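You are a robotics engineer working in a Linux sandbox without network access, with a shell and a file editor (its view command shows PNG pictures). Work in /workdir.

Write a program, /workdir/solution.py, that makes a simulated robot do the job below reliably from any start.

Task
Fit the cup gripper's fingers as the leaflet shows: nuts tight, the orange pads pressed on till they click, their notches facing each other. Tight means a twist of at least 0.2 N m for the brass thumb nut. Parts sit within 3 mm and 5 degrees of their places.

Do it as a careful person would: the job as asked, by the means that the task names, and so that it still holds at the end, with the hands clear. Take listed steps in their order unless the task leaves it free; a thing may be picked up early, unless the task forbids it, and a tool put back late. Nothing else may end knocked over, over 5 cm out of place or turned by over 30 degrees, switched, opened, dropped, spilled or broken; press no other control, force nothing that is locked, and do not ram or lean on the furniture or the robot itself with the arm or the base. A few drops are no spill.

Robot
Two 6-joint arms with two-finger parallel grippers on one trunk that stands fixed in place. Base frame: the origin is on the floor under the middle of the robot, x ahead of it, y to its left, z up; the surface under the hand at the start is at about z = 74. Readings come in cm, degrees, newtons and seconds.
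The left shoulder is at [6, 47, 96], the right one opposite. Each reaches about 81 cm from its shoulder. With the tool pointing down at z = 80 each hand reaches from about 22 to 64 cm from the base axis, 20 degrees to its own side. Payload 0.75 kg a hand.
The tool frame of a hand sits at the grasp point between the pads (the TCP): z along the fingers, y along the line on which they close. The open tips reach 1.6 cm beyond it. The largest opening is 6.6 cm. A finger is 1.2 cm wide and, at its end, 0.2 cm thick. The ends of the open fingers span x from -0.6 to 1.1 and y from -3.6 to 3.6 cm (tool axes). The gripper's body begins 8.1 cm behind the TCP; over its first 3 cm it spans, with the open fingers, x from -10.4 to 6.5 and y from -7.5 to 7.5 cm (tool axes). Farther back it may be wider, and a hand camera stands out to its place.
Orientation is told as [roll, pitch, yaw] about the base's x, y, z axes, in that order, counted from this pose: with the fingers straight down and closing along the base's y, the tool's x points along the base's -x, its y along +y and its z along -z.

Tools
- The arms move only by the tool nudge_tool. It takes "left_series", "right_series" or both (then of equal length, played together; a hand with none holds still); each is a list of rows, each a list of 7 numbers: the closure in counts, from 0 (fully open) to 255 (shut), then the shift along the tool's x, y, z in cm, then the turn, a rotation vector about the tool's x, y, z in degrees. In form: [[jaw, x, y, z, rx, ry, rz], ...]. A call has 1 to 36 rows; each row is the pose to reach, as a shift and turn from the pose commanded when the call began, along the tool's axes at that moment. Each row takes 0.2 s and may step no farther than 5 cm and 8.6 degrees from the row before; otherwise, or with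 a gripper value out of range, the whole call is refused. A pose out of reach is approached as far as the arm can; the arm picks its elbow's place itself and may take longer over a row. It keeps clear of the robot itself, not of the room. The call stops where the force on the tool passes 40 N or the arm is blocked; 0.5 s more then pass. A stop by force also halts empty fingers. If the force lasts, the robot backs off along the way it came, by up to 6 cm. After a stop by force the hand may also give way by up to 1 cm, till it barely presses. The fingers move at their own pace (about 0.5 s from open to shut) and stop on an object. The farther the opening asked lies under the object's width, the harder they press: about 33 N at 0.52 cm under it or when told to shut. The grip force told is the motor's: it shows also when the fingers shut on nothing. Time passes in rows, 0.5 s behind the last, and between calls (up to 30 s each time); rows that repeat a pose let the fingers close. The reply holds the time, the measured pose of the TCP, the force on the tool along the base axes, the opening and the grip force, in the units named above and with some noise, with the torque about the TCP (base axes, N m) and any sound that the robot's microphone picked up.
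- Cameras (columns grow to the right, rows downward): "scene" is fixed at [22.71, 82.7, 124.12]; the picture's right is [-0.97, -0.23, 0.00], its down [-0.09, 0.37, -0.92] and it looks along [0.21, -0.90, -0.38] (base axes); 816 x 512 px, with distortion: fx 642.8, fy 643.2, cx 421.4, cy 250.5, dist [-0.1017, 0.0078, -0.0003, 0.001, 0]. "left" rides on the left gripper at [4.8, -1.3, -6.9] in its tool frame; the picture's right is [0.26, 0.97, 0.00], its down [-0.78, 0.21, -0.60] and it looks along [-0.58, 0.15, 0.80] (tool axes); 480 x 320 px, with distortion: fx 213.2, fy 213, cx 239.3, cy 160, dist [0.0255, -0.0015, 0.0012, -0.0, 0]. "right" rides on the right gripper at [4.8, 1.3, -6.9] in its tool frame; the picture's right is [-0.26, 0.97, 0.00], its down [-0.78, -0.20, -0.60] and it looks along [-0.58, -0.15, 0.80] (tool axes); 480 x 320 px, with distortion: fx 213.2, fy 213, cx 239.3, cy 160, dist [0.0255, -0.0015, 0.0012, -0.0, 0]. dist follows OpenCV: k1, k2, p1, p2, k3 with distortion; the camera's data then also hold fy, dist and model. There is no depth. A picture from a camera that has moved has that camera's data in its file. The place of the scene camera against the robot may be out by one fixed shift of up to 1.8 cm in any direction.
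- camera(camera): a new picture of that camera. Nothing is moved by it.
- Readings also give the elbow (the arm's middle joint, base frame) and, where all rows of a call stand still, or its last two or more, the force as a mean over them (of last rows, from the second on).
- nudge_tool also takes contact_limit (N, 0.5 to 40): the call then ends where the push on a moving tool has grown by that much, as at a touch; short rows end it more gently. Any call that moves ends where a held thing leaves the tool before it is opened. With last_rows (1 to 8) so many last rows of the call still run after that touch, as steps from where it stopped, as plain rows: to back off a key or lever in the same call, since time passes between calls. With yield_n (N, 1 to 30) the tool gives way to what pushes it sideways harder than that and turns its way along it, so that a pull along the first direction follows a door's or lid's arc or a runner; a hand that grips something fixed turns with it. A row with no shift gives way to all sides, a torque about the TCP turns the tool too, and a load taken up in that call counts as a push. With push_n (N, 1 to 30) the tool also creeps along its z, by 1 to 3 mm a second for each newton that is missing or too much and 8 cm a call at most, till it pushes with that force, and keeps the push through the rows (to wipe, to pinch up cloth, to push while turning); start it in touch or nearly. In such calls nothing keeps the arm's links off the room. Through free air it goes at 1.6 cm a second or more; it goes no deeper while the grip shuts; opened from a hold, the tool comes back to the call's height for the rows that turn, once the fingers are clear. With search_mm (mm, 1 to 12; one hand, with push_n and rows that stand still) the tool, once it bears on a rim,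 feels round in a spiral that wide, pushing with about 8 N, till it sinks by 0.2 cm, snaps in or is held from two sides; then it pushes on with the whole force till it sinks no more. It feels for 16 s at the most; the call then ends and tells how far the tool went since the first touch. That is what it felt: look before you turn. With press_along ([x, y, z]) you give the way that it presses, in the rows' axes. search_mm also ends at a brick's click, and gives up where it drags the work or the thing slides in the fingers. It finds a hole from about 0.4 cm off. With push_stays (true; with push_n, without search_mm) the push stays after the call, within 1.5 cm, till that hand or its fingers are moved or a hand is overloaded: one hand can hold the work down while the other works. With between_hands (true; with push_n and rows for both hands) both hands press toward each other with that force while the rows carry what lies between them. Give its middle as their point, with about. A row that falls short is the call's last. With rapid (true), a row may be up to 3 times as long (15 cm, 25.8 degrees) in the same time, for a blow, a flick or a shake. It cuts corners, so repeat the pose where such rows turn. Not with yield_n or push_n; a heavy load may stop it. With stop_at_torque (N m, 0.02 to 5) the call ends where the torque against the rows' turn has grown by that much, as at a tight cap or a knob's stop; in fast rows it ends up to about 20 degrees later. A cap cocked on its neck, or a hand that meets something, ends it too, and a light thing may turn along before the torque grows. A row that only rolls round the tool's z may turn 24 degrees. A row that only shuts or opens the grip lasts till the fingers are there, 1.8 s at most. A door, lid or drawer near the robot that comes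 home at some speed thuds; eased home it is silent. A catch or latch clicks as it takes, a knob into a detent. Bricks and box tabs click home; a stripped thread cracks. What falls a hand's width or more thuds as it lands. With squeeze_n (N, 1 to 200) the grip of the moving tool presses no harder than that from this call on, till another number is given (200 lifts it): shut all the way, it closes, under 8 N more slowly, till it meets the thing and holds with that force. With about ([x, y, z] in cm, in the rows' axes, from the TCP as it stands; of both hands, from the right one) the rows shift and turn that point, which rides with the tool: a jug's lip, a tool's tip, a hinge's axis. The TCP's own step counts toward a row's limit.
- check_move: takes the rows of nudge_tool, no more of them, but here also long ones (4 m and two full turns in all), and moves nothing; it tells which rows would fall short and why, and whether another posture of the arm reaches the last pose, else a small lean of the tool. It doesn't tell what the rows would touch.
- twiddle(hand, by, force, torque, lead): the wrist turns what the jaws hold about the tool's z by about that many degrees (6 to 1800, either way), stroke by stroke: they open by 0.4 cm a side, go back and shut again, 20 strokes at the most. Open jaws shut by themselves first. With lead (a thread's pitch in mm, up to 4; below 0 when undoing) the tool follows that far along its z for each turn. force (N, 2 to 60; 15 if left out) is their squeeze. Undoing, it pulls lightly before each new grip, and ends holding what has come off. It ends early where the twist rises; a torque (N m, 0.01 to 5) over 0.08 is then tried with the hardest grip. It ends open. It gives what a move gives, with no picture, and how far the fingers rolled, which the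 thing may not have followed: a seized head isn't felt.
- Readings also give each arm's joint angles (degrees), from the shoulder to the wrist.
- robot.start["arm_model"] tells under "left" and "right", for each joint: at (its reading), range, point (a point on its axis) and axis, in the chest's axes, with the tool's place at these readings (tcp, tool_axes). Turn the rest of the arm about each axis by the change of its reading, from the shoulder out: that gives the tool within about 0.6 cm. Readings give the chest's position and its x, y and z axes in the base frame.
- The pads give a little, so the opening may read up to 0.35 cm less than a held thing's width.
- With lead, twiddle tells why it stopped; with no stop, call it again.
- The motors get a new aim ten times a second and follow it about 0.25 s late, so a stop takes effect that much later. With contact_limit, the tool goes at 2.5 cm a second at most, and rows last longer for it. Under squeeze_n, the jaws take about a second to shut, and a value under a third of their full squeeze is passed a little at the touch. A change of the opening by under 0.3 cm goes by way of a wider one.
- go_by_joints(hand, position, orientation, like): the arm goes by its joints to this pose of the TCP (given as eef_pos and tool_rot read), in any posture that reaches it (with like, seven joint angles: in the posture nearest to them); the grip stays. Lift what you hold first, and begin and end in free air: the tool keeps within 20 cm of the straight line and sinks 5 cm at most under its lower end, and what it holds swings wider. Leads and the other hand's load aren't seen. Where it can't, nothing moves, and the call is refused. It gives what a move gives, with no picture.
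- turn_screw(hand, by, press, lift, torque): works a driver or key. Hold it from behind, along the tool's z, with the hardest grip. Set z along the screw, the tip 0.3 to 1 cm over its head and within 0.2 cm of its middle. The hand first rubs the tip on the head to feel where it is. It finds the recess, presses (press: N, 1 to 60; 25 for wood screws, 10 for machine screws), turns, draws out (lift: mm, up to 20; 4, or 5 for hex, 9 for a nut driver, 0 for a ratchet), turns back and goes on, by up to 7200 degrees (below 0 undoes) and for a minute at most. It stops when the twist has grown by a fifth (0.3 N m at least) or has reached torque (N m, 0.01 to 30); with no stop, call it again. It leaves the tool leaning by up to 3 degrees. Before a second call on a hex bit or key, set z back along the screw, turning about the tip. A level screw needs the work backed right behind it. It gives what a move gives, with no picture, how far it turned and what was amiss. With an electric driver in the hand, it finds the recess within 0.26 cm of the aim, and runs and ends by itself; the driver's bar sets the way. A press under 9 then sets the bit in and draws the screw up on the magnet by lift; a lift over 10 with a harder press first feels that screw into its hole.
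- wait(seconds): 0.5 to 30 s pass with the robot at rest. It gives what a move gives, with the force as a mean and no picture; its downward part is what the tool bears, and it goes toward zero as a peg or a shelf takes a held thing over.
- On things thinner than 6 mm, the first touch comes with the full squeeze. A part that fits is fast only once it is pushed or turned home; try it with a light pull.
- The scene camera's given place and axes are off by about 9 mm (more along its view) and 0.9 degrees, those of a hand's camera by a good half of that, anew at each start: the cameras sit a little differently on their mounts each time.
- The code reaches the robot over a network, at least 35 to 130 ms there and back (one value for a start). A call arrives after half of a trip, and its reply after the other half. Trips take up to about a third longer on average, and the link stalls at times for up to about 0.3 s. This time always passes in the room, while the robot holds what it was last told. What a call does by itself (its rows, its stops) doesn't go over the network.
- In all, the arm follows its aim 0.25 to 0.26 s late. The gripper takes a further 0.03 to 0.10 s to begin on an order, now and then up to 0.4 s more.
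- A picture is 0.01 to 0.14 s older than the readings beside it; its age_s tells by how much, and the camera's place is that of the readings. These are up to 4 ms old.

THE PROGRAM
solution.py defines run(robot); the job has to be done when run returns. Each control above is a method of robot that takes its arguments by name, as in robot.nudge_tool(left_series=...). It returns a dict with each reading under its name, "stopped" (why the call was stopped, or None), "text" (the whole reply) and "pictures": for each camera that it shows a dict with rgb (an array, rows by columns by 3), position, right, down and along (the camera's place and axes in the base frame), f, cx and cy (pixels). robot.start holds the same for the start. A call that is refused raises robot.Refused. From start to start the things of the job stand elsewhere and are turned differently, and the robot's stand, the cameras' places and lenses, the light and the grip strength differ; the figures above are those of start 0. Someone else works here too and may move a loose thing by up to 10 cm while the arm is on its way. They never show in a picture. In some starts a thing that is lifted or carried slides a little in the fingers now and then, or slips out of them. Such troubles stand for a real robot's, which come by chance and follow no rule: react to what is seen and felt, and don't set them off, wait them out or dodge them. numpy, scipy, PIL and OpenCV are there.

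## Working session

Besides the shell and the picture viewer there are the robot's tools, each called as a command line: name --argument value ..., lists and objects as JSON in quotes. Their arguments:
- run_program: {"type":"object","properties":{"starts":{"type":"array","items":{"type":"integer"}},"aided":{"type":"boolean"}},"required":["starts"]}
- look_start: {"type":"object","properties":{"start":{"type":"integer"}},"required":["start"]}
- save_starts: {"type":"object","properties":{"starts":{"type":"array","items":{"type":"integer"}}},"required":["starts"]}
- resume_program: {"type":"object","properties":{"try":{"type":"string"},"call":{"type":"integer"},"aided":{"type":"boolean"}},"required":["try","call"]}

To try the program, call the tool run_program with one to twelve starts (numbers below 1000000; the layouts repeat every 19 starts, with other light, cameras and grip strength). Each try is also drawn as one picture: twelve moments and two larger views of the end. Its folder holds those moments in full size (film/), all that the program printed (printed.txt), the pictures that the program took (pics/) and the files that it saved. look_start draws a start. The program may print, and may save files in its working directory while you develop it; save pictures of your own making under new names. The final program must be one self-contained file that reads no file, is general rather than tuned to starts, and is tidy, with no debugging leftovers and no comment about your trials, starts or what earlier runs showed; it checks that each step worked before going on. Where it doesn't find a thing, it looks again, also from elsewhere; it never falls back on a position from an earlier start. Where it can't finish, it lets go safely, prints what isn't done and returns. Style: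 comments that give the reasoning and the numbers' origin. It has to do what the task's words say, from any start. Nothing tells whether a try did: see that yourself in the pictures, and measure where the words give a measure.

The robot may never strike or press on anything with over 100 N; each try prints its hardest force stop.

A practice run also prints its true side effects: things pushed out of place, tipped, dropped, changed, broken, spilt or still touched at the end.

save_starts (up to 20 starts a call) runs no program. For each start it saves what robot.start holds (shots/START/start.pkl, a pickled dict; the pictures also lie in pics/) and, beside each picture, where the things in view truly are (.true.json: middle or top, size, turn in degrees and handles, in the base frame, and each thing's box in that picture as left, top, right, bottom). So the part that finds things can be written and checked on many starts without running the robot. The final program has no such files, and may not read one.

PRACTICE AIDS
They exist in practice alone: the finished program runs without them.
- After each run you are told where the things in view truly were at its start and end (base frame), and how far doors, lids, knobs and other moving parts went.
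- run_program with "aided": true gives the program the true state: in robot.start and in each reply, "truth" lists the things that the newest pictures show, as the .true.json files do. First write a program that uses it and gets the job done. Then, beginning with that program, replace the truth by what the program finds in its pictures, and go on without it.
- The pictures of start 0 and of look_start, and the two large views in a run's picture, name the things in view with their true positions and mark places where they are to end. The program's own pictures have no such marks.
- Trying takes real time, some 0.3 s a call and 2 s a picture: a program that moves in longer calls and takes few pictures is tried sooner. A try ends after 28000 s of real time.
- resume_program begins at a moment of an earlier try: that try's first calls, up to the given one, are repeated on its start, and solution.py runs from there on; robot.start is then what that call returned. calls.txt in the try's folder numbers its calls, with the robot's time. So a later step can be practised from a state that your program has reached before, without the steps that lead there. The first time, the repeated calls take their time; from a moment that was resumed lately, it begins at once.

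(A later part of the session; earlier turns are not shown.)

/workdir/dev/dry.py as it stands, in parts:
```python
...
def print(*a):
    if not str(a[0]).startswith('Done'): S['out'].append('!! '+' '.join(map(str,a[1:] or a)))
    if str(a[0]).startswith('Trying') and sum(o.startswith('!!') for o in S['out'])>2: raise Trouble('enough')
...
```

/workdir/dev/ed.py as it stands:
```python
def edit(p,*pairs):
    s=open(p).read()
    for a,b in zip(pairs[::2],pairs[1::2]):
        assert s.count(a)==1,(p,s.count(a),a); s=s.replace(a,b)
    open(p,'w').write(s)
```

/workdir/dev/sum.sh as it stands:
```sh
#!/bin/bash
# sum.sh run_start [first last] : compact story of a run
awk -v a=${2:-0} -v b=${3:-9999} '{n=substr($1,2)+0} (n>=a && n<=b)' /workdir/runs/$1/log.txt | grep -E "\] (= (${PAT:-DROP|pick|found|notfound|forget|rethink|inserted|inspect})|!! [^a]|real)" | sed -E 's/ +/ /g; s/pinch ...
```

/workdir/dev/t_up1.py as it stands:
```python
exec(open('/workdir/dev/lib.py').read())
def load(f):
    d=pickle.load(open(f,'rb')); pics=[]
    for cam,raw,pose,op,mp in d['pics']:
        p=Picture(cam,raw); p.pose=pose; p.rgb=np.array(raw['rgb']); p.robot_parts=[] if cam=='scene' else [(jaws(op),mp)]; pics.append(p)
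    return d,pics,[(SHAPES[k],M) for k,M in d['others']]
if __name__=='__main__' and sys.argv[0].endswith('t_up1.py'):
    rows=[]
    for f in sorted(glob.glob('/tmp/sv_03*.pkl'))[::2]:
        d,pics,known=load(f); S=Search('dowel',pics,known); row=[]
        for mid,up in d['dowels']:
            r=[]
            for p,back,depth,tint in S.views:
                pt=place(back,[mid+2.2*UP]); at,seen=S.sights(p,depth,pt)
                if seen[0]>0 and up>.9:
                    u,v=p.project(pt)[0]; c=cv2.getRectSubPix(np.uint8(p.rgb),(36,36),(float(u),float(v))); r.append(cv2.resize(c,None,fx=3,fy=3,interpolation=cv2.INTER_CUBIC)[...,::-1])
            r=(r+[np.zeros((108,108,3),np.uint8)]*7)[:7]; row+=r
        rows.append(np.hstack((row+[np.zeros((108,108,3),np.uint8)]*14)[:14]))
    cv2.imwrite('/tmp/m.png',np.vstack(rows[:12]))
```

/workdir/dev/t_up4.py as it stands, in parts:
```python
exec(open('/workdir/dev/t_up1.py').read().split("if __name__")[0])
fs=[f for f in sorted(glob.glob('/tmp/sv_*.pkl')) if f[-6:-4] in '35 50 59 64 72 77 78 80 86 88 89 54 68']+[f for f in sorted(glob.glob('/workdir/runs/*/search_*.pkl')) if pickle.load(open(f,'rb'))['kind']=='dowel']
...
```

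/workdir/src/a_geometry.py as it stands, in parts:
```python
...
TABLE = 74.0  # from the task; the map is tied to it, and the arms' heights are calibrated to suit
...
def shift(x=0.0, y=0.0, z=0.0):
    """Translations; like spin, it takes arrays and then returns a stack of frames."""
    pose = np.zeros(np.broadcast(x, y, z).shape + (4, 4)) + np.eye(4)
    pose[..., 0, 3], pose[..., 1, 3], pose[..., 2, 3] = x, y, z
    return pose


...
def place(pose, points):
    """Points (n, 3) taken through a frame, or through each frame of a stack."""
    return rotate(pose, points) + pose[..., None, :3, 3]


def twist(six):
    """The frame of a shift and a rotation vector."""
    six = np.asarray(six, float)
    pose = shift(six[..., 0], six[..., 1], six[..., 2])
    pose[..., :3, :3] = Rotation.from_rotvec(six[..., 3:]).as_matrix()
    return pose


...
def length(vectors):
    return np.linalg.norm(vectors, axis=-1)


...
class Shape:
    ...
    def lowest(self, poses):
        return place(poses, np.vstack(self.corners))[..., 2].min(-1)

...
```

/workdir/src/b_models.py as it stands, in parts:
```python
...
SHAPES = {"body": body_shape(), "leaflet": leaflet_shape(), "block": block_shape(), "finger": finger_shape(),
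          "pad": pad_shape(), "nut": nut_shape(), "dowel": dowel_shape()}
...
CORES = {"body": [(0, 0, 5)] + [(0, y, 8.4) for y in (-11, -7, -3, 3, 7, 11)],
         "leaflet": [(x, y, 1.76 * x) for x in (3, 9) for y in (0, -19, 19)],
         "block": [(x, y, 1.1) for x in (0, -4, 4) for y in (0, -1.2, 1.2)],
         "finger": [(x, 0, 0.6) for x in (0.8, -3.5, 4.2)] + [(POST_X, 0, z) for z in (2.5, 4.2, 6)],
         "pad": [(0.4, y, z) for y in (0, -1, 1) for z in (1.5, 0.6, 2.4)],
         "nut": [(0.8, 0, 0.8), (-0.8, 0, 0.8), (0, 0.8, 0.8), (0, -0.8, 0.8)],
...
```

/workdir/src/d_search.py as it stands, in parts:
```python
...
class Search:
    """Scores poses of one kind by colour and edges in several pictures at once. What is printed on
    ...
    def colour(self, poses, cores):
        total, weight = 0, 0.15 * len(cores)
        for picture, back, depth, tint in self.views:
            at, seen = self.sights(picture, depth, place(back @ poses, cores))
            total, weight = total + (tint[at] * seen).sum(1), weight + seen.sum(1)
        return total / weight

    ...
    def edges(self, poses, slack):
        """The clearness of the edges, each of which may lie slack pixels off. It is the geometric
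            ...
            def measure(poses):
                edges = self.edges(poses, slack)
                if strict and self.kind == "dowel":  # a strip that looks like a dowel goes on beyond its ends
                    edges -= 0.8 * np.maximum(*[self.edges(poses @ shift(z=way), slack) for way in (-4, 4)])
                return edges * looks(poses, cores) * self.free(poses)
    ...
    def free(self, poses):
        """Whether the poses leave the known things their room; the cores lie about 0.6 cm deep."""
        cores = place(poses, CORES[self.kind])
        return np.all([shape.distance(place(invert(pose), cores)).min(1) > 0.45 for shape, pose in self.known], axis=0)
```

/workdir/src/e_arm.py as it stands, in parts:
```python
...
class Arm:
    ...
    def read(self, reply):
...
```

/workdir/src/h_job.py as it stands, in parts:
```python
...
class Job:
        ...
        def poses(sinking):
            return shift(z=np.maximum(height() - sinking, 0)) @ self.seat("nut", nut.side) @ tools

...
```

run_program --starts '[92,93,94,95,96,97,98,99,110]' --aided true

```text
start 92: the program ran to its end; ended at 1375 s after 726 calls; force stops 0; side effects: none; picture: runs/034_start92/film.png
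truly, at the start (base frame, cm): steel dowel middle [40.4, 24.4, 76.2], turned 134.0 degrees; gripper finger middle [41.4, -9.3, 78.0], turned 13.0 degrees; steel dowel middle [41.1, 30.8, 76.2], turned 83.0 degrees; gripper finger middle [40.6, 14.7, 78.0], turned -124.0 degrees; brass thumb nut middle [56.4, -17.8, 74.8], turned -169.0 degrees; finger pad middle [40.6, -2.1, 75.5], turned 23.0 degrees; brass thumb nut middle [44.7, -19.9, 74.8], turned 23.0 degrees; finger pad middle [32.0, 1.1, 75.5], turned 48.0 degrees; dowel block middle [51.8, 24.5, 75.1], turned -90.0 degrees
truly, at the end (base frame, cm): steel dowel middle [55.3, -3.2, 84.6], turned -30.0 degrees; gripper finger middle [55.3, -4.8, 88.0], turned -90.0 degrees; steel dowel middle [55.3, 9.2, 84.6], turned 11.0 degrees; gripper finger middle [55.3, 10.8, 88.0], turned 89.0 degrees; brass thumb nut middle [55.3, -8.0, 86.7], turned 150.0 degrees; finger pad middle [55.2, 6.3, 92.1], turned 90.0 degrees; brass thumb nut middle [55.3, 14.0, 86.7], turned 11.0 degrees; finger pad middle [55.3, -0.3, 92.1], turned -89.0 degrees; scrap tray middle [51.3, -53.0, 75.6], turned -90.0 degrees; red coupler middle [54.4, 56.5, 74.9], turned 0.0 degrees
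Trying again, since dropped on purpose
Trying again, since something may have been moved
Trying again, since dropped on purpose
Trying again, since the finger has slipped out
Trying again, since dropped on purpose
Trying again, since dropped on purpose
Done: dowels and fingers seated, nuts tightened, pads clicked on.

start 93: the program ran to its end; ended at 1649 s after 565 calls; force stops 0; side effects: gp finger1 is still touched; picture: runs/034_start93/film.png
truly, at the start (base frame, cm): steel dowel middle [38.7, 6.1, 76.2], turned 154.0 degrees; gripper finger middle [28.5, -11.7, 78.0], turned 114.0 degrees; steel dowel middle [44.4, 28.2, 76.2], turned 72.0 degrees; gripper finger middle [26.9, 15.1, 78.0], turned -169.0 degrees; brass thumb nut middle [33.1, -1.3, 74.8], turned 179.0 degrees; finger pad middle [45.4, -26.3, 75.5], turned -66.0 degrees; brass thumb nut middle [25.8, -24.1, 74.8], turned -124.0 degrees; finger pad middle [58.7, 21.6, 75.5], turned -173.0 degrees; dowel block middle [41.8, 14.5, 75.1], turned -90.0 degrees
truly, at the end (base frame, cm): steel dowel middle [45.3, -13.2, 84.6], turned 175.0 degrees; gripper finger middle [45.3, 0.8, 88.0], turned 90.0 degrees; gripper finger middle [23.8, -0.1, 80.2], turned 159.0 degrees; brass thumb nut middle [33.1, -1.3, 74.8], turned 179.0 degrees; finger pad middle [45.4, -26.3, 75.5], turned -66.0 degrees; brass thumb nut middle [25.8, -24.1, 74.8], turned -124.0 degrees; finger pad middle [58.7, 21.6, 75.5], turned -173.0 degrees; red coupler middle [44.4, 46.5, 74.9], turned 0.0 degrees; scrap tray middle [41.3, -63.0, 75.6], turned -90.0 degrees
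Trying again, since dropped on purpose
Trying again, since dropped on purpose
Trying again, since no finger is to be found
Trying again, since no finger is to be found
Trying again, since no finger is to be found
        ~~~~~~~~~~~~~~~~~~~~~^^^^^^^^^^^^^^^^^^^^^^^^^^^^^^^^^^^^^^^^^^^^
  File "solution.py", line 2059, in call
    if NOW['t']>LIMIT or time.process_time()>CPU: raise SystemExit('time limit')
                                                  ^^^^^^^^^^^^^^^^^^^^^^^^^^^^^^
SystemExit: time limit

start 94: the program ran to its end; ended at 1080 s after 596 calls; force stops 0; side effects: none; picture: runs/034_start94/film.png
truly, at the start (base frame, cm): steel dowel middle [36.1, 12.3, 76.2], turned -112.0 degrees; gripper finger middle [44.0, 7.1, 78.0], turned -47.0 degrees; steel dowel middle [46.5, -4.2, 76.2], turned 125.0 degrees; gripper finger middle [63.7, 30.3, 78.0], turned 154.0 degrees; brass thumb nut middle [49.5, -20.1, 74.8], turned 10.0 degrees; finger pad middle [42.6, -9.1, 75.5], turned 130.0 degrees; brass thumb nut middle [38.2, -17.8, 74.8], turned -133.0 degrees; finger pad middle [32.4, -2.1, 75.5], turned -141.0 degrees; dowel block middle [51.8, 24.5, 75.1], turned -90.0 degrees
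truly, at the end (base frame, cm): steel dowel middle [55.3, 9.2, 84.6], turned -79.0 degrees; gripper finger middle [55.3, -4.8, 88.0], turned -90.0 degrees; steel dowel middle [55.3, -3.2, 84.6], turned 76.0 degrees; gripper finger middle [55.4, 10.7, 88.0], turned 90.0 degrees; brass thumb nut middle [55.3, 14.0, 86.7], turned -44.0 degrees; finger pad middle [55.4, 6.2, 92.1], turned 90.0 degrees; brass thumb nut middle [55.3, -8.0, 86.7], turned 59.0 degrees; finger pad middle [55.3, -0.2, 92.1], turned -90.0 degrees; scrap tray middle [51.3, -53.0, 75.6], turned -90.0 degrees; red coupler middle [54.4, 56.5, 74.9], turned 0.0 degrees
Trying again, since dropped on purpose
Trying again, since dropped on purpose
Trying again, since dropped on purpose
Trying again, since dropped on purpose
Trying again, since dropped on purpose
Done: dowels and fingers seated, nuts tightened, pads clicked on.

start 95: the program ran to its end; ended at 2018 s after 758 calls; force stops 0; side effects: none; picture: runs/034_start95/film.png
truly, at the start (base frame, cm): steel dowel middle [56.5, 24.5, 76.2], turned 107.0 degrees; gripper finger middle [35.0, 27.6, 78.0], turned 105.0 degrees; steel dowel middle [28.2, 16.4, 76.2], turned -146.0 degrees; gripper finger middle [31.1, -4.3, 78.0], turned 0.0 degrees; brass thumb nut middle [41.1, -18.3, 74.8], turned 63.0 degrees; finger pad middle [41.5, 11.0, 75.5], turned -42.0 degrees; brass thumb nut middle [49.0, -19.9, 74.8], turned 39.0 degrees; finger pad middle [60.4, 6.0, 75.5], turned 147.0 degrees; dowel block middle [46.8, 19.5, 75.1], turned -90.0 degrees
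truly, at the end (base frame, cm): steel dowel middle [50.3, -8.2, 84.6], turned 113.0 degrees; gripper finger middle [46.4, 14.4, 79.5], turned 56.0 degrees; steel dowel middle [50.3, 4.2, 84.6], turned -77.0 degrees; gripper finger middle [50.3, 5.7, 88.0], turned 90.0 degrees; brass thumb nut middle [41.1, -18.3, 74.8], turned 63.0 degrees; finger pad middle [39.7, 11.1, 75.5], turned -33.0 degrees; brass thumb nut middle [49.0, -19.9, 74.8], turned 39.0 degrees; finger pad middle [60.4, 6.0, 75.5], turned 147.0 degrees; scrap tray middle [46.3, -58.0, 75.6], turned -90.0 degrees
Trying again, since dropped on purpose
Trying again, since dropped on purpose
Trying again, since dropped on purpose
Trying again, since no finger is to be found
Trying again, since no finger is to be found
        ~~~~~~~~~~~~~~~~~~~~~^^^^^^^^^^^^^^^^^^^^^^^^^^^^^^^^^^^^^^^^^^^^
  File "solution.py", line 2059, in call
    if NOW['t']>LIMIT or time.process_time()>CPU: raise SystemExit('time limit')
                                                  ^^^^^^^^^^^^^^^^^^^^^^^^^^^^^^
SystemExit: time limit

start 96: the program ran to its end; ended at 1835 s after 955 calls; force stops 0; side effects: gp nut1 on the floor; picture: runs/034_start96/film.png
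truly, at the start (base frame, cm): steel dowel middle [42.4, -2.5, 76.2], turned -83.0 degrees; gripper finger middle [34.4, -1.5, 78.0], turned -86.0 degrees; steel dowel middle [32.6, 32.9, 76.2], turned 15.0 degrees; gripper finger middle [54.6, -3.7, 78.0], turned 2.0 degrees; brass thumb nut middle [54.9, 21.1, 74.8], turned -117.0 degrees; finger pad middle [43.3, -19.6, 75.5], turned -100.0 degrees; brass thumb nut middle [36.9, 28.3, 74.8], turned 177.0 degrees; finger pad middle [27.6, 3.0, 75.5], turned 29.0 degrees; dowel block middle [41.8, 34.5, 75.1], turned -90.0 degrees
truly, at the end (base frame, cm): steel dowel middle [45.3, 6.8, 84.6], turned -146.0 degrees; gripper finger middle [45.3, 20.7, 88.0], turned 89.0 degrees; steel dowel middle [45.3, 19.2, 84.6], turned 11.0 degrees; gripper finger middle [45.3, 5.3, 88.0], turned -90.0 degrees; brass thumb nut middle [45.3, 2.0, 86.7], turned -139.0 degrees; finger pad middle [43.3, -19.6, 75.5], turned -100.0 degrees; finger pad middle [27.6, 3.0, 75.5], turned 29.0 degrees; scrap tray middle [41.3, -43.0, 75.6], turned -90.0 degrees; dowel block middle [41.8, 34.5, 75.1], turned -90.0 degrees
Trying again, since dropped on purpose
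Trying again, since dropped on purpose
Trying again, since stopped in row 21 (left hand): the held thing left the tool; the commanded pose is now the measured one
Trying again, since dropped on purpose
Trying again, since stopped in row 1 (left hand): the held thing left the tool; the commanded pose is now the measured one
Trying again, since no nut is to be found
Trying again, since no nut is to be found
Trying again, since no nut is to be found
Trying again, since no nut is to be found
Trying again, since no nut is to be found
Trying again, since no nut is to be found
Trying again, since no nut is to be found
Trying again, since no nut is to be found
Trying again, since no nut is to be found
Giving up, since no nut is to be found
Not done: 1 of the nuts, 2 of the pads

start 97: the program ran to its end; ended at 1491 s after 620 calls; force stops 0; side effects: none; picture: runs/034_start97/film.png
truly, at the start (base frame, cm): steel dowel middle [36.4, -5.5, 76.2], turned 74.0 degrees; gripper finger middle [31.1, -27.3, 78.0], turned -179.0 degrees; steel dowel middle [37.6, 6.4, 74.6], turned -96.0 degrees; gripper finger middle [50.2, -20.3, 78.0], turned -49.0 degrees; brass thumb nut middle [30.7, -4.6, 74.8], turned 110.0 degrees; finger pad middle [38.2, -15.9, 75.5], turned -131.0 degrees; brass thumb nut middle [23.7, -6.7, 74.8], turned 66.0 degrees; finger pad middle [32.2, 15.2, 75.5], turned 101.0 degrees; dowel block middle [41.8, 19.5, 75.1], turned -90.0 degrees
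truly, at the end (base frame, cm): steel dowel middle [45.3, -8.1, 84.6], turned 57.0 degrees; gripper finger middle [17.5, -20.4, 75.6], turned -90.0 degrees; steel dowel middle [45.3, 4.2, 84.6], turned 56.0 degrees; gripper finger middle [45.3, 5.7, 88.0], turned 90.0 degrees; brass thumb nut middle [30.7, -4.6, 74.8], turned 110.0 degrees; finger pad middle [38.3, -16.1, 75.5], turned -130.0 degrees; brass thumb nut middle [23.7, -6.7, 74.8], turned 66.0 degrees; finger pad middle [32.2, 15.2, 75.5], turned 101.0 degrees; red coupler middle [44.4, 51.5, 74.9], turned 0.0 degrees; scrap tray middle [41.3, -58.0, 75.6], turned -90.0 degrees
Trying again, since dropped on purpose
Trying again, since dropped on purpose
Trying again, since stopped in row 1 (right hand): the held thing left the tool; the commanded pose is now the measured one
Trying again, since the finger has slipped out
Trying again, since stopped in row 3 (right hand): the held thing left the tool; the commanded pose is now the measured one
Trying again, since no finger can be brought to its place
Trying again, since no finger can be brought to its place
Trying again, since no finger can be brought to its place
Trying again, since no finger can be brought to its place
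Trying again, since no finger can be brought to its place
Trying again, since no finger can be brought to its place
Trying again, since no finger can be brought to its place
Giving up, since no finger can be brought to its place
Not done: 1 of the fingers, 2 of the nuts, 2 of the pads

start 98: the program ran to its end; ended at 1281 s after 677 calls; force stops 0; side effects: none; picture: runs/034_start98/film.png
truly, at the start (base frame, cm): steel dowel middle [43.5, -15.0, 76.2], turned -140.0 degrees; gripper finger middle [45.8, -33.4, 78.0], turned -29.0 degrees; steel dowel middle [59.6, 26.3, 76.2], turned -134.0 degrees; gripper finger middle [35.6, -20.2, 78.0], turned 1.0 degrees; brass thumb nut middle [34.5, -11.7, 74.8], turned 47.0 degrees; finger pad middle [36.2, 4.7, 75.5], turned -119.0 degrees; brass thumb nut middle [27.6, -12.0, 74.8], turned -100.0 degrees; finger pad middle [39.0, 10.9, 75.5], turned 139.0 degrees; dowel block middle [46.8, 19.5, 75.1], turned -90.0 degrees
truly, at the end (base frame, cm): gripper finger middle [50.3, -9.7, 88.0], turned -90.0 degrees; steel dowel middle [50.3, 4.2, 84.6], turned -169.0 degrees; gripper finger middle [50.3, 5.8, 88.0], turned 90.0 degrees; brass thumb nut middle [50.3, -13.0, 86.7], turned 33.0 degrees; finger pad middle [50.3, -5.2, 92.1], turned -90.0 degrees; brass thumb nut middle [50.3, 9.0, 86.7], turned -67.0 degrees; finger pad middle [50.4, 1.3, 92.1], turned 91.0 degrees; red coupler middle [49.4, 51.5, 74.9], turned 0.0 degrees; scrap tray middle [46.3, -58.0, 75.6], turned -90.0 degrees
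Trying again, since dropped on purpose
Trying again, since dropped on purpose
Trying again, since dropped on purpose
Trying again, since dropped on purpose
Trying again, since dropped on purpose
Done: dowels and fingers seated, nuts tightened, pads clicked on.

start 99: the program ran to its end; ended at 1150 s after 618 calls; force stops 0; side effects: none; picture: runs/034_start99/film.png
truly, at the start (base frame, cm): steel dowel middle [26.7, 33.2, 76.2], turned -95.0 degrees; gripper finger middle [39.3, -11.8, 78.0], turned -129.0 degrees; steel dowel middle [61.7, 24.0, 76.2], turned 64.0 degrees; gripper finger middle [40.2, -24.6, 78.0], turned 155.0 degrees; brass thumb nut middle [58.8, -17.9, 74.8], turned 161.0 degrees; finger pad middle [58.2, -4.0, 75.5], turned -124.0 degrees; brass thumb nut middle [34.9, 7.3, 74.8], turned 176.0 degrees; finger pad middle [35.9, 2.5, 75.5], turned -93.0 degrees; dowel block middle [46.8, 29.5, 75.1], turned -90.0 degrees
truly, at the end (base frame, cm): gripper finger middle [50.3, 15.7, 88.0], turned 90.0 degrees; steel dowel middle [50.3, 1.8, 84.6], turned 35.0 degrees; gripper finger middle [50.3, 0.3, 88.0], turned -89.0 degrees; brass thumb nut middle [50.3, -3.0, 86.7], turned -123.0 degrees; finger pad middle [50.2, 4.9, 92.1], turned -89.0 degrees; brass thumb nut middle [50.3, 19.0, 86.7], turned -159.0 degrees; finger pad middle [50.4, 11.1, 92.1], turned 90.0 degrees; scrap tray middle [46.3, -48.0, 75.6], turned -90.0 degrees; red coupler middle [49.4, 61.5, 74.9], turned 0.0 degrees; dowel block middle [46.8, 29.5, 75.1], turned -90.0 degrees
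Trying again, since dropped on purpose
Trying again, since dropped on purpose
Trying again, since dropped on purpose
Trying again, since dropped on purpose
Trying again, since something may have been moved
Trying again, since dropped on purpose
Done: dowels and fingers seated, nuts tightened, pads clicked on.

start 110: the program ran to its end; ended at 2013 s after 740 calls; force stops 0; side effects: gp dowel0 is still touched; picture: runs/034_start110/film.png
truly, at the start (base frame, cm): steel dowel middle [30.8, 23.7, 76.2], turned -49.0 degrees; gripper finger middle [35.5, -6.7, 78.0], turned 59.0 degrees; steel dowel middle [45.4, -5.1, 77.0], turned -5.0 degrees; gripper finger middle [38.6, 7.9, 78.0], turned -69.0 degrees; brass thumb nut middle [44.9, -21.4, 74.8], turned -149.0 degrees; finger pad middle [28.4, -26.1, 75.5], turned -133.0 degrees; brass thumb nut middle [46.5, -15.1, 74.8], turned 98.0 degrees; finger pad middle [52.2, 27.4, 75.5], turned -134.0 degrees; dowel block middle [46.8, 19.5, 75.1], turned -90.0 degrees; leaflet middle [73.6, 10.2, 87.3], turned -81.0 degrees
truly, at the end (base frame, cm): gripper finger middle [35.5, -6.7, 78.0], turned 59.0 degrees; steel dowel middle [50.3, 4.2, 84.6], turned 8.0 degrees; gripper finger middle [38.6, 7.9, 78.0], turned -69.0 degrees; brass thumb nut middle [44.9, -21.4, 74.8], turned -149.0 degrees; finger pad middle [28.4, -26.1, 75.5], turned -133.0 degrees; brass thumb nut middle [46.5, -15.1, 74.8], turned 98.0 degrees; finger pad middle [52.2, 27.4, 75.5], turned -134.0 degrees; red coupler middle [49.4, 51.5, 74.9], turned 0.0 degrees; scrap tray middle [46.3, -58.0, 75.6], turned -90.0 degrees
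Trying again, since dropped on purpose
Trying again, since no dowel is to be found
Trying again, since no dowel is to be found
Trying again, since no dowel is to be found
Trying again, since no dowel is to be found
Trying again, since no dowel is to be found
Trying again, since no dowel is to be found
        ~~~~~~~~~~~~~~~~~~~~~^^^^^^^^^^^^^^^^^^^^^^^^^^^^^^^^^^^^^^^^^^^^
  File "solution.py", line 2059, in call
    if NOW['t']>LIMIT or time.process_time()>CPU: raise SystemExit('time limit')
                                                  ^^^^^^^^^^^^^^^^^^^^^^^^^^^^^^
SystemExit: time limit
```

```bash
cd /workdir; for s in 93 95 97 110; do echo "--- $s"; PAT='DROP|pick|found|notfound|inserted' W=160 dev/sum.sh 034_start$s | tail -n +2 | head -24; done
```

```text
--- 93
47 DROP dowel left [44.7 -0.3 87.7] [-0.2 0.2 -44.9] TRUE [45.1, -0.7, 87.7] 104.0 1
49!!  dropped on purpose
56 pick right dowel [38.2 6.3 76.1] [-0. -0. 0.] TRUE [38.7, 6.1, 76.2] 154.0 0 cost 1.3  1.2 lean 15 SEAT
82 inserted dowel [44.9 -12.9 84.6 ] [-0.1 -0. 45.2] TRUE [45.3, -13.2, 84.6] 175.0 0 [0.0 0. 0.0]
82 pick left finger [26.3 15.2 78. ] [0. 0.2 -168.9] TRUE [26.9, 15.1, 78.0] -169.0 0 cost 2.1  1.4 lean 37 SEAT
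95 DROP finger left [36.4 2.6 98.4] [4.6 1.8 101.2] TRUE [36.9, 2.3, 98.6] 101.0 5
97!!  dropped on purpose
197 notfound finger [([28.5, -11.7, 78.0], 114.0, 0), ([23.8, -0.3, 80.3], 161.0, 48)]
197 pick right finger [28.0 -11.4 77.9] [-0.1 -0. 113.9] TRUE [28.5, -11.7, 78.0] 114.0 0 cost 0.9  3.2 lean 15 SEAT
227 inserted finger [44.9 1.0 87.9] [0.3 0.4 90.6] TRUE [45.3, 0.8, 88.0] 90.0 0 [0.0 0.0 0.6]
297 notfound finger [([45.3, 0.8, 88.0], 90.0, 0), ([23.8, -0.2, 80.3], 161.0, 47)]
363 notfound finger [([45.3, 0.8, 88.0], 90.0, 0), ([23.8, -0.2, 80.3], 160.0, 46)]
363!!  no finger is to be found
442 notfound finger [([45.3, 0.8, 88.0], 90.0, 0), ([23.8, -0.2, 80.3], 160.0, 45)]
442!!  no finger is to be found
511 notfound finger [([45.3, 0.8, 88.0], 90.0, 0), ([23.8, -0.1, 80.2], 160.0, 43)]
511!!  no finger is to be found
565real 2646 s cpu 808 s mem 292
--- 95
46 DROP dowel left [55.9 25. 81.2] [-0. 0.4 -25.1] TRUE [56.0, 24.8, 81.2] 107.0 1
48!!  dropped on purpose
76 found dowel [52.5 23.7 74.6] [179.8 90. -161.2] TRUE [52.6, 23.6, 74.6] 109.0 90
76 pick left dowel [28.1 16.5 76.1] [0.1 -0. -0. ] TRUE [28.2, 16.4, 76.2] -146.0 0 cost 0.8  1.2 lean 15 SEAT
102 inserted dowel [50.2 4.3 84.6 ] [0. 0. 135.] TRUE [50.3, 4.2, 84.6] -76.0 0 [0.0 -0. 0.0]
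102 pick left dowel [52.5 23.7 74.6] [179.9 90. -161.2] TRUE [52.6, 23.6, 74.6] 109.0 90 cost 10.9  1.2 lean 0 st
121 pick right dowel [28.3 10.8 74.5] [179.8 90. 120.2] TRUE [28.4, 10.6, 74.6] 31.0 90 cost 5.6  1.2 lean 30 SEAT
134 DROP dowel right [28.6 10. 85.7] [-132. -87.3 -106.5] TRUE [28.7, 9.9, 85.8] 32.0 88
136!!  dropped on purpose
167 found dowel [29.5 8.7 74.5] [-180. 90. -57.7] TRUE [29.5, 8.6, 74.6] 32.0 90
167 pick right dowel [29.5 8.7 74.5] [-180. 90. -57.7] TRUE [29.5, 8.6, 74.6] 32.0 90 cost 7.1  1.2 lean 30 SEAT
194 inserted dowel [50.2 -8. 84.6] [0. 0. 15.] TRUE [50.3, -8.2, 84.6] 113.0 180 [0.0 0.0 0.0]
194 pick left finger [34.8 27.8 77.9] [-0.1 -0. 104.8] TRUE [35.0, 27.6, 78.0] 105.0 0 cost 1.8  3.2 lean 37 SEAT
208 DROP finger left [45.5 14.8 96.6] [-2.3 8.2 89.4] TRUE [45.7, 14.6, 96.7] 89.0 8
210!!  dropped on purpose
285 notfound finger [([46.4, 14.4, 79.5], 56.0, 19), ([31.1, -4.3, 78.0], 0.0, 0)]
315 found pad [39.6 11.3 75.4] [-0.1 -0.1 -32.6] TRUE [39.7, 11.1, 75.5] -33.0 0
315 pick left finger [31.0 -4.0 77.9] [-0.1 0. -0.2] TRUE [31.1, -4.3, 78.0] 0.0 0 cost 3.1  1.4 lean 30 SEAT
345 inserted finger [50.2 5.8 87.9] [-0.1 -0. 90.4] TRUE [50.3, 5.7, 88.0] 90.0 0 [0.1 0.0 0.4]
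458 notfound finger [([46.4, 14.4, 79.5], 56.0, 19), ([50.3, 5.7, 88.0], 90.0, 0)]
526 notfound finger [([46.4, 14.4, 79.5], 56.0, 19), ([50.3, 5.7, 88.0], 90.0, 0)]
526!!  no finger is to be found
675 notfound finger [([46.4, 14.4, 79.5], 56.0, 19), ([50.3, 5.7, 88.0], 90.0, 0)]
675!!  no finger is to be found
--- 97
46 DROP dowel left [36.5 6.8 81.3] [36.1 -89. -41.9] TRUE [36.5, 6.6, 81.3] -96.0 90
48!!  dropped on purpose
76 found dowel [36.5 6.8 74.6] [0.1 90. 173.9] TRUE [36.5, 6.6, 74.6] -96.0 90
76 pick right dowel [36.4 -5.3 76.1] [-0.3 -0.1 0. ] TRUE [36.4, -5.5, 76.2] 74.0 0 cost 0.1  1.2 lean 0 SEAT
102 inserted dowel [45.4 -7.9 84.6] [-0.1 -0.1 -134.8] TRUE [45.3, -8.1, 84.6] 57.0 0 [0.0 0.0 0.1]
102 pick left dowel [36.4 6.8 74.6] [0.1 90. 173.9] TRUE [36.5, 6.6, 74.6] -96.0 90 cost 5.1  1.2 lean 30 SEAT
132 inserted dowel [45.3 4.4 84.6] [-0.1 0.1 -89.9] TRUE [45.3, 4.2, 84.6] 56.0 0 [0.0 0.0 0.1]
132 pick right finger [31.1 -27.1 78. ] [0.1 0.1 -179.2] TRUE [31.1, -27.3, 78.0] -179.0 0 cost 1.1  3.2 lean 30 SEAT
145 DROP finger right [39.7 -11.2 94.7] [-1.9 11.8 134.6] TRUE [39.7, -11.4, 94.7] 135.0 12
147!!  dropped on purpose
215 found finger [17.9 -18.2 75.6] [89.9 -0.5 -121.2] TRUE [17.9, -18.4, 75.6] -121.0 90
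215 pick right finger [17.9 -18.2 75.6] [89.9 -0.5 -121.2] TRUE [17.9, -18.4, 75.6] -121.0 90 cost -0.7  1.1 lean 26 skew 25 st
226!!  stopped in row 1 (right hand): the held thing left the tool; the commanded pose is now the measured one
257 found finger [17.7 -18.1 75.5] [90. -0.3 -119. ] TRUE [17.7, -18.4, 75.6] -119.0 90
257 pick right finger [17.7 -18.1 75.5] [90. -0.3 -119. ] TRUE [17.7, -18.4, 75.6] -119.0 90 cost -0.3  1.1 lean 31 skew 32 st
266!!  the finger has slipped out
428 found finger [17.8 -20.1 75.5] [90.2 -0.2 -83.6] TRUE [17.8, -20.4, 75.6] -84.0 90
428 pick right finger [17.8 -20.1 75.5] [90.2 -0.2 -83.6] TRUE [17.8, -20.4, 75.6] -84.0 90 cost -0.3  1.1 lean 23 skew 24 st
439!!  stopped in row 3 (right hand): the held thing left the tool; the commanded pose is now the measured one
571 found finger [17.4 -20.1 75.5] [89.7 -0.2 -89.6] TRUE [17.5, -20.4, 75.6] -90.0 90
571 pick right finger [50.2 -20.1 77.9] [-0.1 0.1 -49. ] TRUE [50.2, -20.3, 78.0] -49.0 0 cost 5.4  3.2 lean 15 st
590 pick left finger [29.8 5.5 78.0] [-0.1 -0.1 -120.1] TRUE [29.9, 5.4, 78.0] -120.0 0 cost 1.3  3.2 lean 22 SEAT
619 inserted finger [45.3 5.9 87.9] [0. 0.1 90.2] TRUE [45.3, 5.7, 88.0] 90.0 0 [0.1 0.0 0.1]
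619!!  no finger can be brought to its place
--- 110
45 DROP dowel left [47.9 7.1 102.0] [-3.5 4.8 103.2] TRUE [48.0, 7.0, 102.1] 90.0 6
47!!  dropped on purpose
127 notfound dowel [([7.7, 5.0, 14.6], -150.0, 90), ([45.4, -5.1, 77.0], -5.0, 0)]
127 pick left dowel [45.3 -4.9 76.8] [-0.3 -0.3 0. ] TRUE [45.4, -5.1, 77.0] -5.0 0 cost 2.4  1.2 lean 30 SEAT
163 inserted dowel [50.3 4.3 84.6 ] [0. -0.1 180. ] TRUE [50.3, 4.2, 84.6] 8.0 0 [0.1 0. 0.1]
256 notfound dowel [([7.7, 5.0, 14.6], -150.0, 90), ([50.3, 4.2, 84.6], 8.0, 0)]
319 notfound dowel [([7.7, 5.0, 14.6], -150.0, 90), ([50.3, 4.2, 84.6], 8.0, 0)]
319!!  no dowel is to be found
389 notfound dowel [([7.7, 5.0, 14.6], -150.0, 90), ([50.3, 4.2, 84.6], 8.0, 0)]
389!!  no dowel is to be found
462 notfound dowel [([7.7, 5.0, 14.6], -150.0, 90), ([50.3, 4.2, 84.6], 8.0, 0)]
462!!  no dowel is to be found
535 notfound dowel [([7.7, 5.0, 14.6], -150.0, 90), ([50.3, 4.2, 84.6], 8.0, 0)]
535!!  no dowel is to be found
605 notfound dowel [([7.7, 5.0, 14.6], -150.0, 90), ([50.3, 4.2, 84.6], 8.0, 0)]
605!!  no dowel is to be found
670 notfound dowel [([7.7, 5.0, 14.6], -150.0, 90), ([50.3, 4.2, 84.6], 8.0, 0)]
670!!  no dowel is to be found
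740real 2751 s cpu 722 s mem 284
```

```bash
cd /workdir; awk '{n=substr($1,2)+0} (n>=210 && n<=460)' runs/034_start95/log.txt | grep -E "search|confirm|find|found" | sed -E 's/ +/ /g; s/array//g' | cut -c1-150; echo; awk '{n=substr($1,2)+0} (n>=97 && n<=300)' runs/034_start93/log.txt | grep -E "search|confirm|find|found" | sed -E 's/ +/ /g; s/array//g' | cut -c1-150; ls runs/034_start95/search_2* runs/034_start93/search_1*
```

```text
[212 408] = find finger
[227 430] search finger 0.19 (([48.46, 1.66, 75.6 ]), ([ 0., -1., 0.]))
[229 439] search finger 0.19 (([48.97, 0.71, 76.2 ]), ([ 0., -1., 0.]))
[229 439] = confirm False finger [48.97 0.71 76.2 ] [-90. 0. -96.5]
[229 439] = confirm False finger [48.97 0.71 76.2 ] [-90. 0. -96.5]
[229 439] search finger 0.18 (([45.74, 13.64, 78. ]), ([0., 0., 1.]))
[235 461] search finger 0.00 None
[235 461] search finger 0.18 (([52.3 , 2.78, 88.8 ]), ([1., 0., 0.]))
[243 482] search finger 0.00 None
[267 527] search finger 0.21 (([48.67, -0.35, 76.2 ]), ([ 0., -1., 0.]))
[269 550] search finger 0.20 (([49.02, -0.8 , 76.2 ]), ([ 0., -1., 0.]))
[269 550] = confirm False finger [49.02 -0.8 76.2 ] [-90. 0. -95.1]
[269 550] = confirm False finger [49.02 -0.8 76.2 ] [-90. 0. -95.1]
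[269 550] search finger 0.21 (([46.33, 13.64, 78. ]), ([0., 0., 1.]))
[281 614] search finger 0.22 (([44.72, 11.89, 74.73]), ([-0.61, 0. , -0.79]))
[281 614] = confirm False finger [44.72 11.89 74.73] [180. 37.8 63.8]
[285 625] = confirm False finger [44.72 11.89 74.73] [180. 37.8 63.8]
[285 625] search finger 0.22 (([48.69, -0.37, 76.2 ]), ([ 0., -1., 0.]))
[285 625] = notfound finger [([46.4, 14.4, 79.5], 56.0, 19), ([31.1, -4.3, 78.0], 0.0, 0)]
[285 625] = find pad
[300 684] search pad 0.63 (([39.63, 11.41, 75.5 ]), ([0., 0., 1.]))
[310 716] search pad 0.44 (([39.62, 11.35, 75.5 ]), ([0., 0., 1.]))
[315 737] = confirm True pad [39.63 11.37 75.49] [ -0.1 -0.1 -32.6] TRUE [39.7, 11.1, 75.5] -33.0 0
[315 737] = found pad [39.63 11.37 75.49] [ -0.1 -0.1 -32.6] TRUE [39.7, 11.1, 75.5] -33.0 0
[345 789] = find finger
[357 810] search finger 0.23 (([46.86, 13.89, 78. ]), ([0., 0., 1.]))
[367 843] search finger 0.19 (([44.83, 12.2 , 74.73]), ([-0.61, 0. , -0.79]))
[373 858] = confirm False finger [44.83 12.2 74.73] [180. 37.8 63.3]
[379 871] = confirm False finger [44.83 12.2 74.73] [180. 37.8 63.3]
[379 871] search finger 0.21 (([44.14, 7.32, 74.73]), ([-0.61, 0. , -0.79]))
[385 887] search finger 0.00 None
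[385 887] search finger 0.21 (([46.39, 14.84, 78.85]), ([1., 0., 0.]))
[394 913] search finger 0.00 None
[418 958] search finger 0.23 (([46.44, 13.76, 78. ]), ([0., 0., 1.]))
[427 1006] search finger 0.22 (([47.04, 14.13, 78. ]), ([0., 0., 1.]))
[435 1026] = confirm False finger [47.04 14.13 78. ] [ 0. 0. 43.8] TRUE [46.4, 14.4, 79.5] 56.0 19
[443 1044] = confirm False finger [47.04 14.13 78. ] [ 0. 0. 43.8] TRUE [46.4, 14.4, 79.5] 56.0 19
[443 1044] search finger 0.22 (([ 70.84, -48.07, 75.6 ]), ([0., 1., 0.]))
[450 1089] search finger 0.00 None
[450 1089] search finger 0.23 (([ 68.78, -47.86, 75.6 ]), ([0., 1., 0.]))
[458 1136] search finger 0.00 None
[458 1136] = notfound finger [([46.4, 14.4, 79.5], 56.0, 19), ([50.3, 5.7, 88.0], 90.0, 0)]
[458 1136] = find finger

[99 193] = find finger
[113 215] search finger 0.26 (([19.62, 1.04, 74.73]), ([-0.61, 0. , -0.79]))
[113 215] search finger 0.22 (([20.17, 0.96, 74.73]), ([-0.61, 0. , -0.79]))
[117 232] search finger 0.26 (([18.95, 0.77, 74.73]), ([-0.61, 0. , -0.79]))
[117 232] = confirm False finger [18.95 0.77 74.73] [180. 37.8 -9.5]
[117 232] = confirm False finger [18.95 0.77 74.73] [180. 37.8 -9.5]
[117 232] search finger 0.20 (([21.9, -0.6, 78. ]), ([0., 0., 1.]))
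[125 256] search finger 0.22 (([28.11, -1.87, 74.73]), ([-0.61, 0. , -0.79]))
[134 281] = confirm False finger [28.11 -1.87 74.73] [180. 37.8 158.2]
[141 294] = confirm False finger [28.11 -1.87 74.73] [180. 37.8 158.2]
[167 338] search finger 0.27 (([18.52, 1.16, 74.73]), ([-0.61, 0. , -0.79]))
[170 376] search finger 0.27 (([18.47, 0.77, 74.73]), ([-0.61, 0. , -0.79]))
[170 376] = confirm False finger [18.47 0.77 74.73] [180. 37.8 -9.4]
[174 394] = confirm False finger [18.47 0.77 74.73] [180. 37.8 -9.4]
[174 394] search finger 0.26 (([18.67, 0.71, 74.73]), ([-0.61, 0. , -0.79]))
[177 430] search finger 0.27 (([18.31, 0.66, 74.73]), ([-0.61, 0. , -0.79]))
[181 445] = confirm False finger [18.31 0.66 74.73] [180. 37.8 -9.9]
[187 457] = confirm False finger [18.31 0.66 74.73] [180. 37.8 -9.9]
[187 457] search finger 0.22 (([ 38.64, -52.59, 75.6 ]), ([0., 1., 0.]))
[197 505] search finger 0.00 None
[197 505] = notfound finger [([28.5, -11.7, 78.0], 114.0, 0), ([23.8, -0.3, 80.3], 161.0, 48)]
[227 539] = find finger
[242 566] search finger 0.21 (([40.63, -1.41, 93.47]), ([ 0., -1., 0.]))
[250 587] search finger 0.18 (([43.51, -4.11, 76.2 ]), ([ 0., -1., 0.]))
[250 587] = confirm False finger [43.51 -4.11 76.2 ] [-90. 0. -94.5]
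[250 587] = confirm False finger [43.51 -4.11 76.2 ] [-90. 0. -94.5]
[250 587] search finger 0.21 (([44.61, -2.68, 95.87]), ([0., 0., 1.]))
[258 613] search finger 0.00 None
[258 613] search finger 0.20 (([43.88, -5.11, 76.2 ]), ([ 0., -1., 0.]))
[281 660] search finger 0.19 (([45.89, -9.9 , 87.95]), ([0., 0., 1.]))
[289 705] search finger 0.00 None
[289 705] search finger 0.19 (([ 44.83, -18.51, 91.3 ]), ([0., 0., 1.]))
[297 749] search finger 0.00 None
[297 749] search finger 0.19 (([43.89, -5.11, 76.2 ]), ([ 0., -1., 0.]))
[297 749] = notfound finger [([45.3, 0.8, 88.0], 90.0, 0), ([23.8, -0.2, 80.3], 161.0, 47)]
[297 749] = find finger
runs/034_start93/search_113.pkl
runs/034_start93/search_117.pkl
runs/034_start93/search_125.pkl
runs/034_start93/search_167.pkl
runs/034_start93/search_170.pkl
runs/034_start93/search_174.pkl
runs/034_start93/search_177.pkl
runs/034_start93/search_187.pkl
runs/034_start93/search_197.pkl
runs/034_start95/search_227.pkl
runs/034_start95/search_229.pkl
runs/034_start95/search_235.pkl
runs/034_start95/search_243.pkl
runs/034_start95/search_267.pkl
runs/034_start95/search_269.pkl
runs/034_start95/search_281.pkl
runs/034_start95/search_285.pkl
```

```bash
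cd /workdir; cat > dev/t_lean.py <<'E'
exec(open('/workdir/dev/t_up1.py').read().split("if __name__")[0])
def top(poses,measure,count):
    scores=np.concatenate([measure(few) for few in np.array_split(poses,len(poses)//2000+1)]); o=np.argsort(-scores)[:count]; return poses[o],scores.max()
def leaning(S,spots,seed=0,N=150000,keep=8000,sched=((2,.5,60),(2,.3,30),(1,.3,10),(1,.15,10),(0,.15,4),(0,.06,1))):
    rnd=np.random.default_rng(seed); sh=SHAPES[S.kind]; cores=CORES[S.kind]
    sp=spots[rnd.integers(len(spots),size=N)]
    P=twist(np.c_[sp,Rotation.random(N,random_state=seed).as_rotvec()])@shift(*-sh.middle); P[:,2,3]+=sp[:,2]-sh.lowest(P)
    P,_=top(P,lambda P:S.colour(P,cores),keep*2); P=P[S.free(P)][:keep]
    if not len(P): return 0,None
    merit=lambda slack:lambda P:S.edges(P,slack)*S.colour(P,cores)*S.free(P)*(sh.lowest(P)>TABLE-.3)
    P,s=top(P,merit(2),100)
    for slack,step,count in sched:
        j=twist(rnd.normal(0,step,(3000//len(P),len(P),6))*np.r_[1,1,1,[1/sh.radius]*3]); 
        P,s=top(np.vstack([P,*(P@shift(*sh.middle)@j@shift(*-sh.middle))]),merit(slack),count)
    return s,P[0]
if __name__=='__main__':
  for f in sys.argv[1:]:
    d,pics,known=load('/workdir/runs/%s.pkl'%f); S=Search(d['kind'],pics,known); t0=time.process_time(); out=[]
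    for seed in range(3):
        s,M=leaning(S,d['spots'],seed); out.append('-' if M is None else '%.2f %s %.0f'%(s,place(M,[SHAPES[d['kind']].middle])[0].round(1),np.degrees(np.arccos(M[2,2]))))
    print(f[4:],len(pics),len(d['spots']),' | '.join(out),[(x['centre'],x['tilt']) for x in d['truth'] if length((d['spots']-x['centre'])[:,:2]).min()<2],'%.0fs'%((time.process_time()-t0)/3),flush=True)
E
python3 dev/t_lean.py 034_start95/search_{227,235,281,357,367,394,427,385} > /tmp/u0.txt & python3 dev/t_lean.py 034_start93/search_{113,117,125,170,177,250,258} >/tmp/u1.txt; wait; cat /tmp/u0.txt /tmp/u1.txt | sed -E 's/ +/ /g'
```

```text
Traceback (most recent call last):
  File "/workdir/dev/t_lean.py", line 20, in <module>
    s,M=leaning(S,d['spots'],seed); out.append('-' if M is None else '%.2f %s %.0f'%(s,place(M,[SHAPES[d['kind']].middle])[0].round(1),np.degrees(np.arccos(M[2,2]))))
        ~~~~~~~^^^^^^^^^^^^^^^^^^^
  File "/workdir/dev/t_lean.py", line 13, in leaning
    j=twist(rnd.normal(0,step,(3000//len(P),len(P),6))*np.r_[1,1,1,[1/sh.radius]*3]);
  File "/workdir/src/a_geometry.py", line 60, in twist
    pose[..., :3, :3] = Rotation.from_rotvec(six[..., 3:]).as_matrix()
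                        ~~~~~~~~~~~~~~~~~~~~^^^^^^^^^^^^^^
  File "scipy/spatial/transform/_rotation.pyx", line 1280, in scipy.spatial.transform._rotation.Rotation.from_rotvec
ValueError: Expected `rot_vec` to have shape (3,) or (N, 3), got (30, 100, 3)
Traceback (most recent call last):
  File "/workdir/dev/t_lean.py", line 20, in <module>
    s,M=leaning(S,d['spots'],seed); out.append('-' if M is None else '%.2f %s %.0f'%(s,place(M,[SHAPES[d['kind']].middle])[0].round(1),np.degrees(np.arccos(M[2,2]))))
        ~~~~~~~^^^^^^^^^^^^^^^^^^^
  File "/workdir/dev/t_lean.py", line 13, in leaning
    j=twist(rnd.normal(0,step,(3000//len(P),len(P),6))*np.r_[1,1,1,[1/sh.radius]*3]);
  File "/workdir/src/a_geometry.py", line 60, in twist
    pose[..., :3, :3] = Rotation.from_rotvec(six[..., 3:]).as_matrix()
                        ~~~~~~~~~~~~~~~~~~~~^^^^^^^^^^^^^^
  File "scipy/spatial/transform/_rotation.pyx", line 1280, in scipy.spatial.transform._rotation.Rotation.from_rotvec
ValueError: Expected `rot_vec` to have shape (3,) or (N, 3), got (30, 100, 3)
```

```bash
cd /workdir; python3 - <<'E'
exec(open('/workdir/dev/ed.py').read())
edit('dev/t_lean.py',"j=twist(rnd.normal(0,step,(3000//len(P),len(P),6))*np.r_[1,1,1,[1/sh.radius]*3]); ","j=twist(rnd.normal(0,step,(3000,6))*np.r_[1,1,1,[1/sh.radius]*3])","*(P@shift(*sh.middle)@j@shift(*-sh.middle))","np.resize(P,j.shape)@shift(*sh.middle)@j@shift(*-sh.middle)")
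E
python3 dev/t_lean.py 034_start95/search_{227,235,281,357,367,394,427,385} > /tmp/u0.txt & python3 dev/t_lean.py 034_start93/search_{113,117,125,170,177,250,258} >/tmp/u1.txt; wait; cat /tmp/u0.txt /tmp/u1.txt | sed -E 's/ +/ /g'
```

```text
start95/search_227 6 2464 0.51 [46.3 14.5 79.5] 20 | 0.52 [46.3 14.6 79.6] 20 | 0.51 [46.2 14.6 79.5] 19 [([46.4, 14.4, 79.5], 19)] 4s
start95/search_235 6 2156 0.23 [52.2 4. 87.5] 97 | 0.23 [52.9 5.2 89.1] 84 | 0.24 [49. 7.2 89.6] 163 [] 4s
start95/search_281 4 451 0.44 [46.3 14.6 79.5] 19 | 0.44 [46.3 14.6 79.4] 20 | 0.44 [46.3 14.6 79.6] 20 [([46.4, 14.4, 79.5], 19)] 3s
start95/search_357 5 2463 0.46 [46.3 14.6 79.7] 21 | 0.46 [46.3 14.6 79.6] 21 | 0.47 [46.3 14.6 79.6] 21 [([46.4, 14.4, 79.5], 19), ([50.3, 5.7, 88.0], 0)] 4s
start95/search_367 4 454 0.48 [46.4 14.7 79.5] 19 | 0.48 [46.3 14.7 79.5] 20 | 0.49 [46.4 14.7 79.5] 20 [([46.4, 14.4, 79.5], 19)] 3s
start95/search_394 4 451 0.52 [46.4 14.5 79.5] 19 | 0.53 [46.4 14.5 79.5] 20 | 0.53 [46.4 14.6 79.5] 19 [([46.4, 14.4, 79.5], 19)] 3s
start95/search_427 4 452 0.51 [46.4 14.6 79.5] 20 | 0.51 [46.4 14.6 79.5] 20 | 0.51 [46.4 14.6 79.5] 20 [([46.4, 14.4, 79.5], 19)] 3s
start95/search_385 5 2070 0.26 [51.4 7.9 89.6] 164 | 0.24 [51.9 5.2 89.7] 165 | 0.24 [52.2 3.8 88.5] 164 [([50.3, 5.7, 88.0], 0)] 3s
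start93/search_113 5 2448 0.58 [23.4 -0.1 80.3] 50 | 0.58 [23.5 0.1 80.5] 49 | 0.58 [23.4 -0.1 80.4] 50 [([23.8, -0.3, 80.3], 49)] 4s
start93/search_117 5 2434 0.58 [23.5 0. 80.5] 48 | 0.58 [23.5 -0.2 80.4] 51 | 0.44 [24. -0. 80.5] 58 [([23.8, -0.3, 80.3], 48)] 3s
start93/search_125 4 307 0.51 [23.4 -0.1 80.3] 49 | 0.51 [23.3 -0.2 80.3] 49 | 0.52 [23.4 -0.1 80.4] 48 [([23.8, -0.3, 80.3], 48)] 3s
start93/search_170 18 148 0.56 [23.4 -0.1 80.2] 50 | 0.56 [23.4 0. 80.3] 49 | 0.56 [23.4 0. 80.3] 49 [([23.8, -0.3, 80.3], 48)] 10s
start93/search_177 18 155 0.58 [23.4 -0.1 80.3] 50 | 0.58 [23.4 -0. 80.3] 49 | 0.58 [23.4 -0. 80.3] 49 [([23.8, -0.3, 80.3], 48)] 10s
start93/search_250 6 2260 0.25 [44.9 -3.8 95.1] 69 | 0.25 [43. -4. 93.7] 88 | 0.51 [23.4 0. 80.3] 47 [([45.3, 0.8, 88.0], 0), ([23.8, -0.2, 80.3], 47)] 4s
start93/search_258 6 2131 0.28 [44.4 -7. 87.2] 170 | 0.49 [23.4 -0.1 80.3] 48 | 0.49 [23.4 -0.1 80.3] 49 [([45.3, 0.8, 88.0], 0), ([23.8, -0.2, 80.3], 47)] 4s
```

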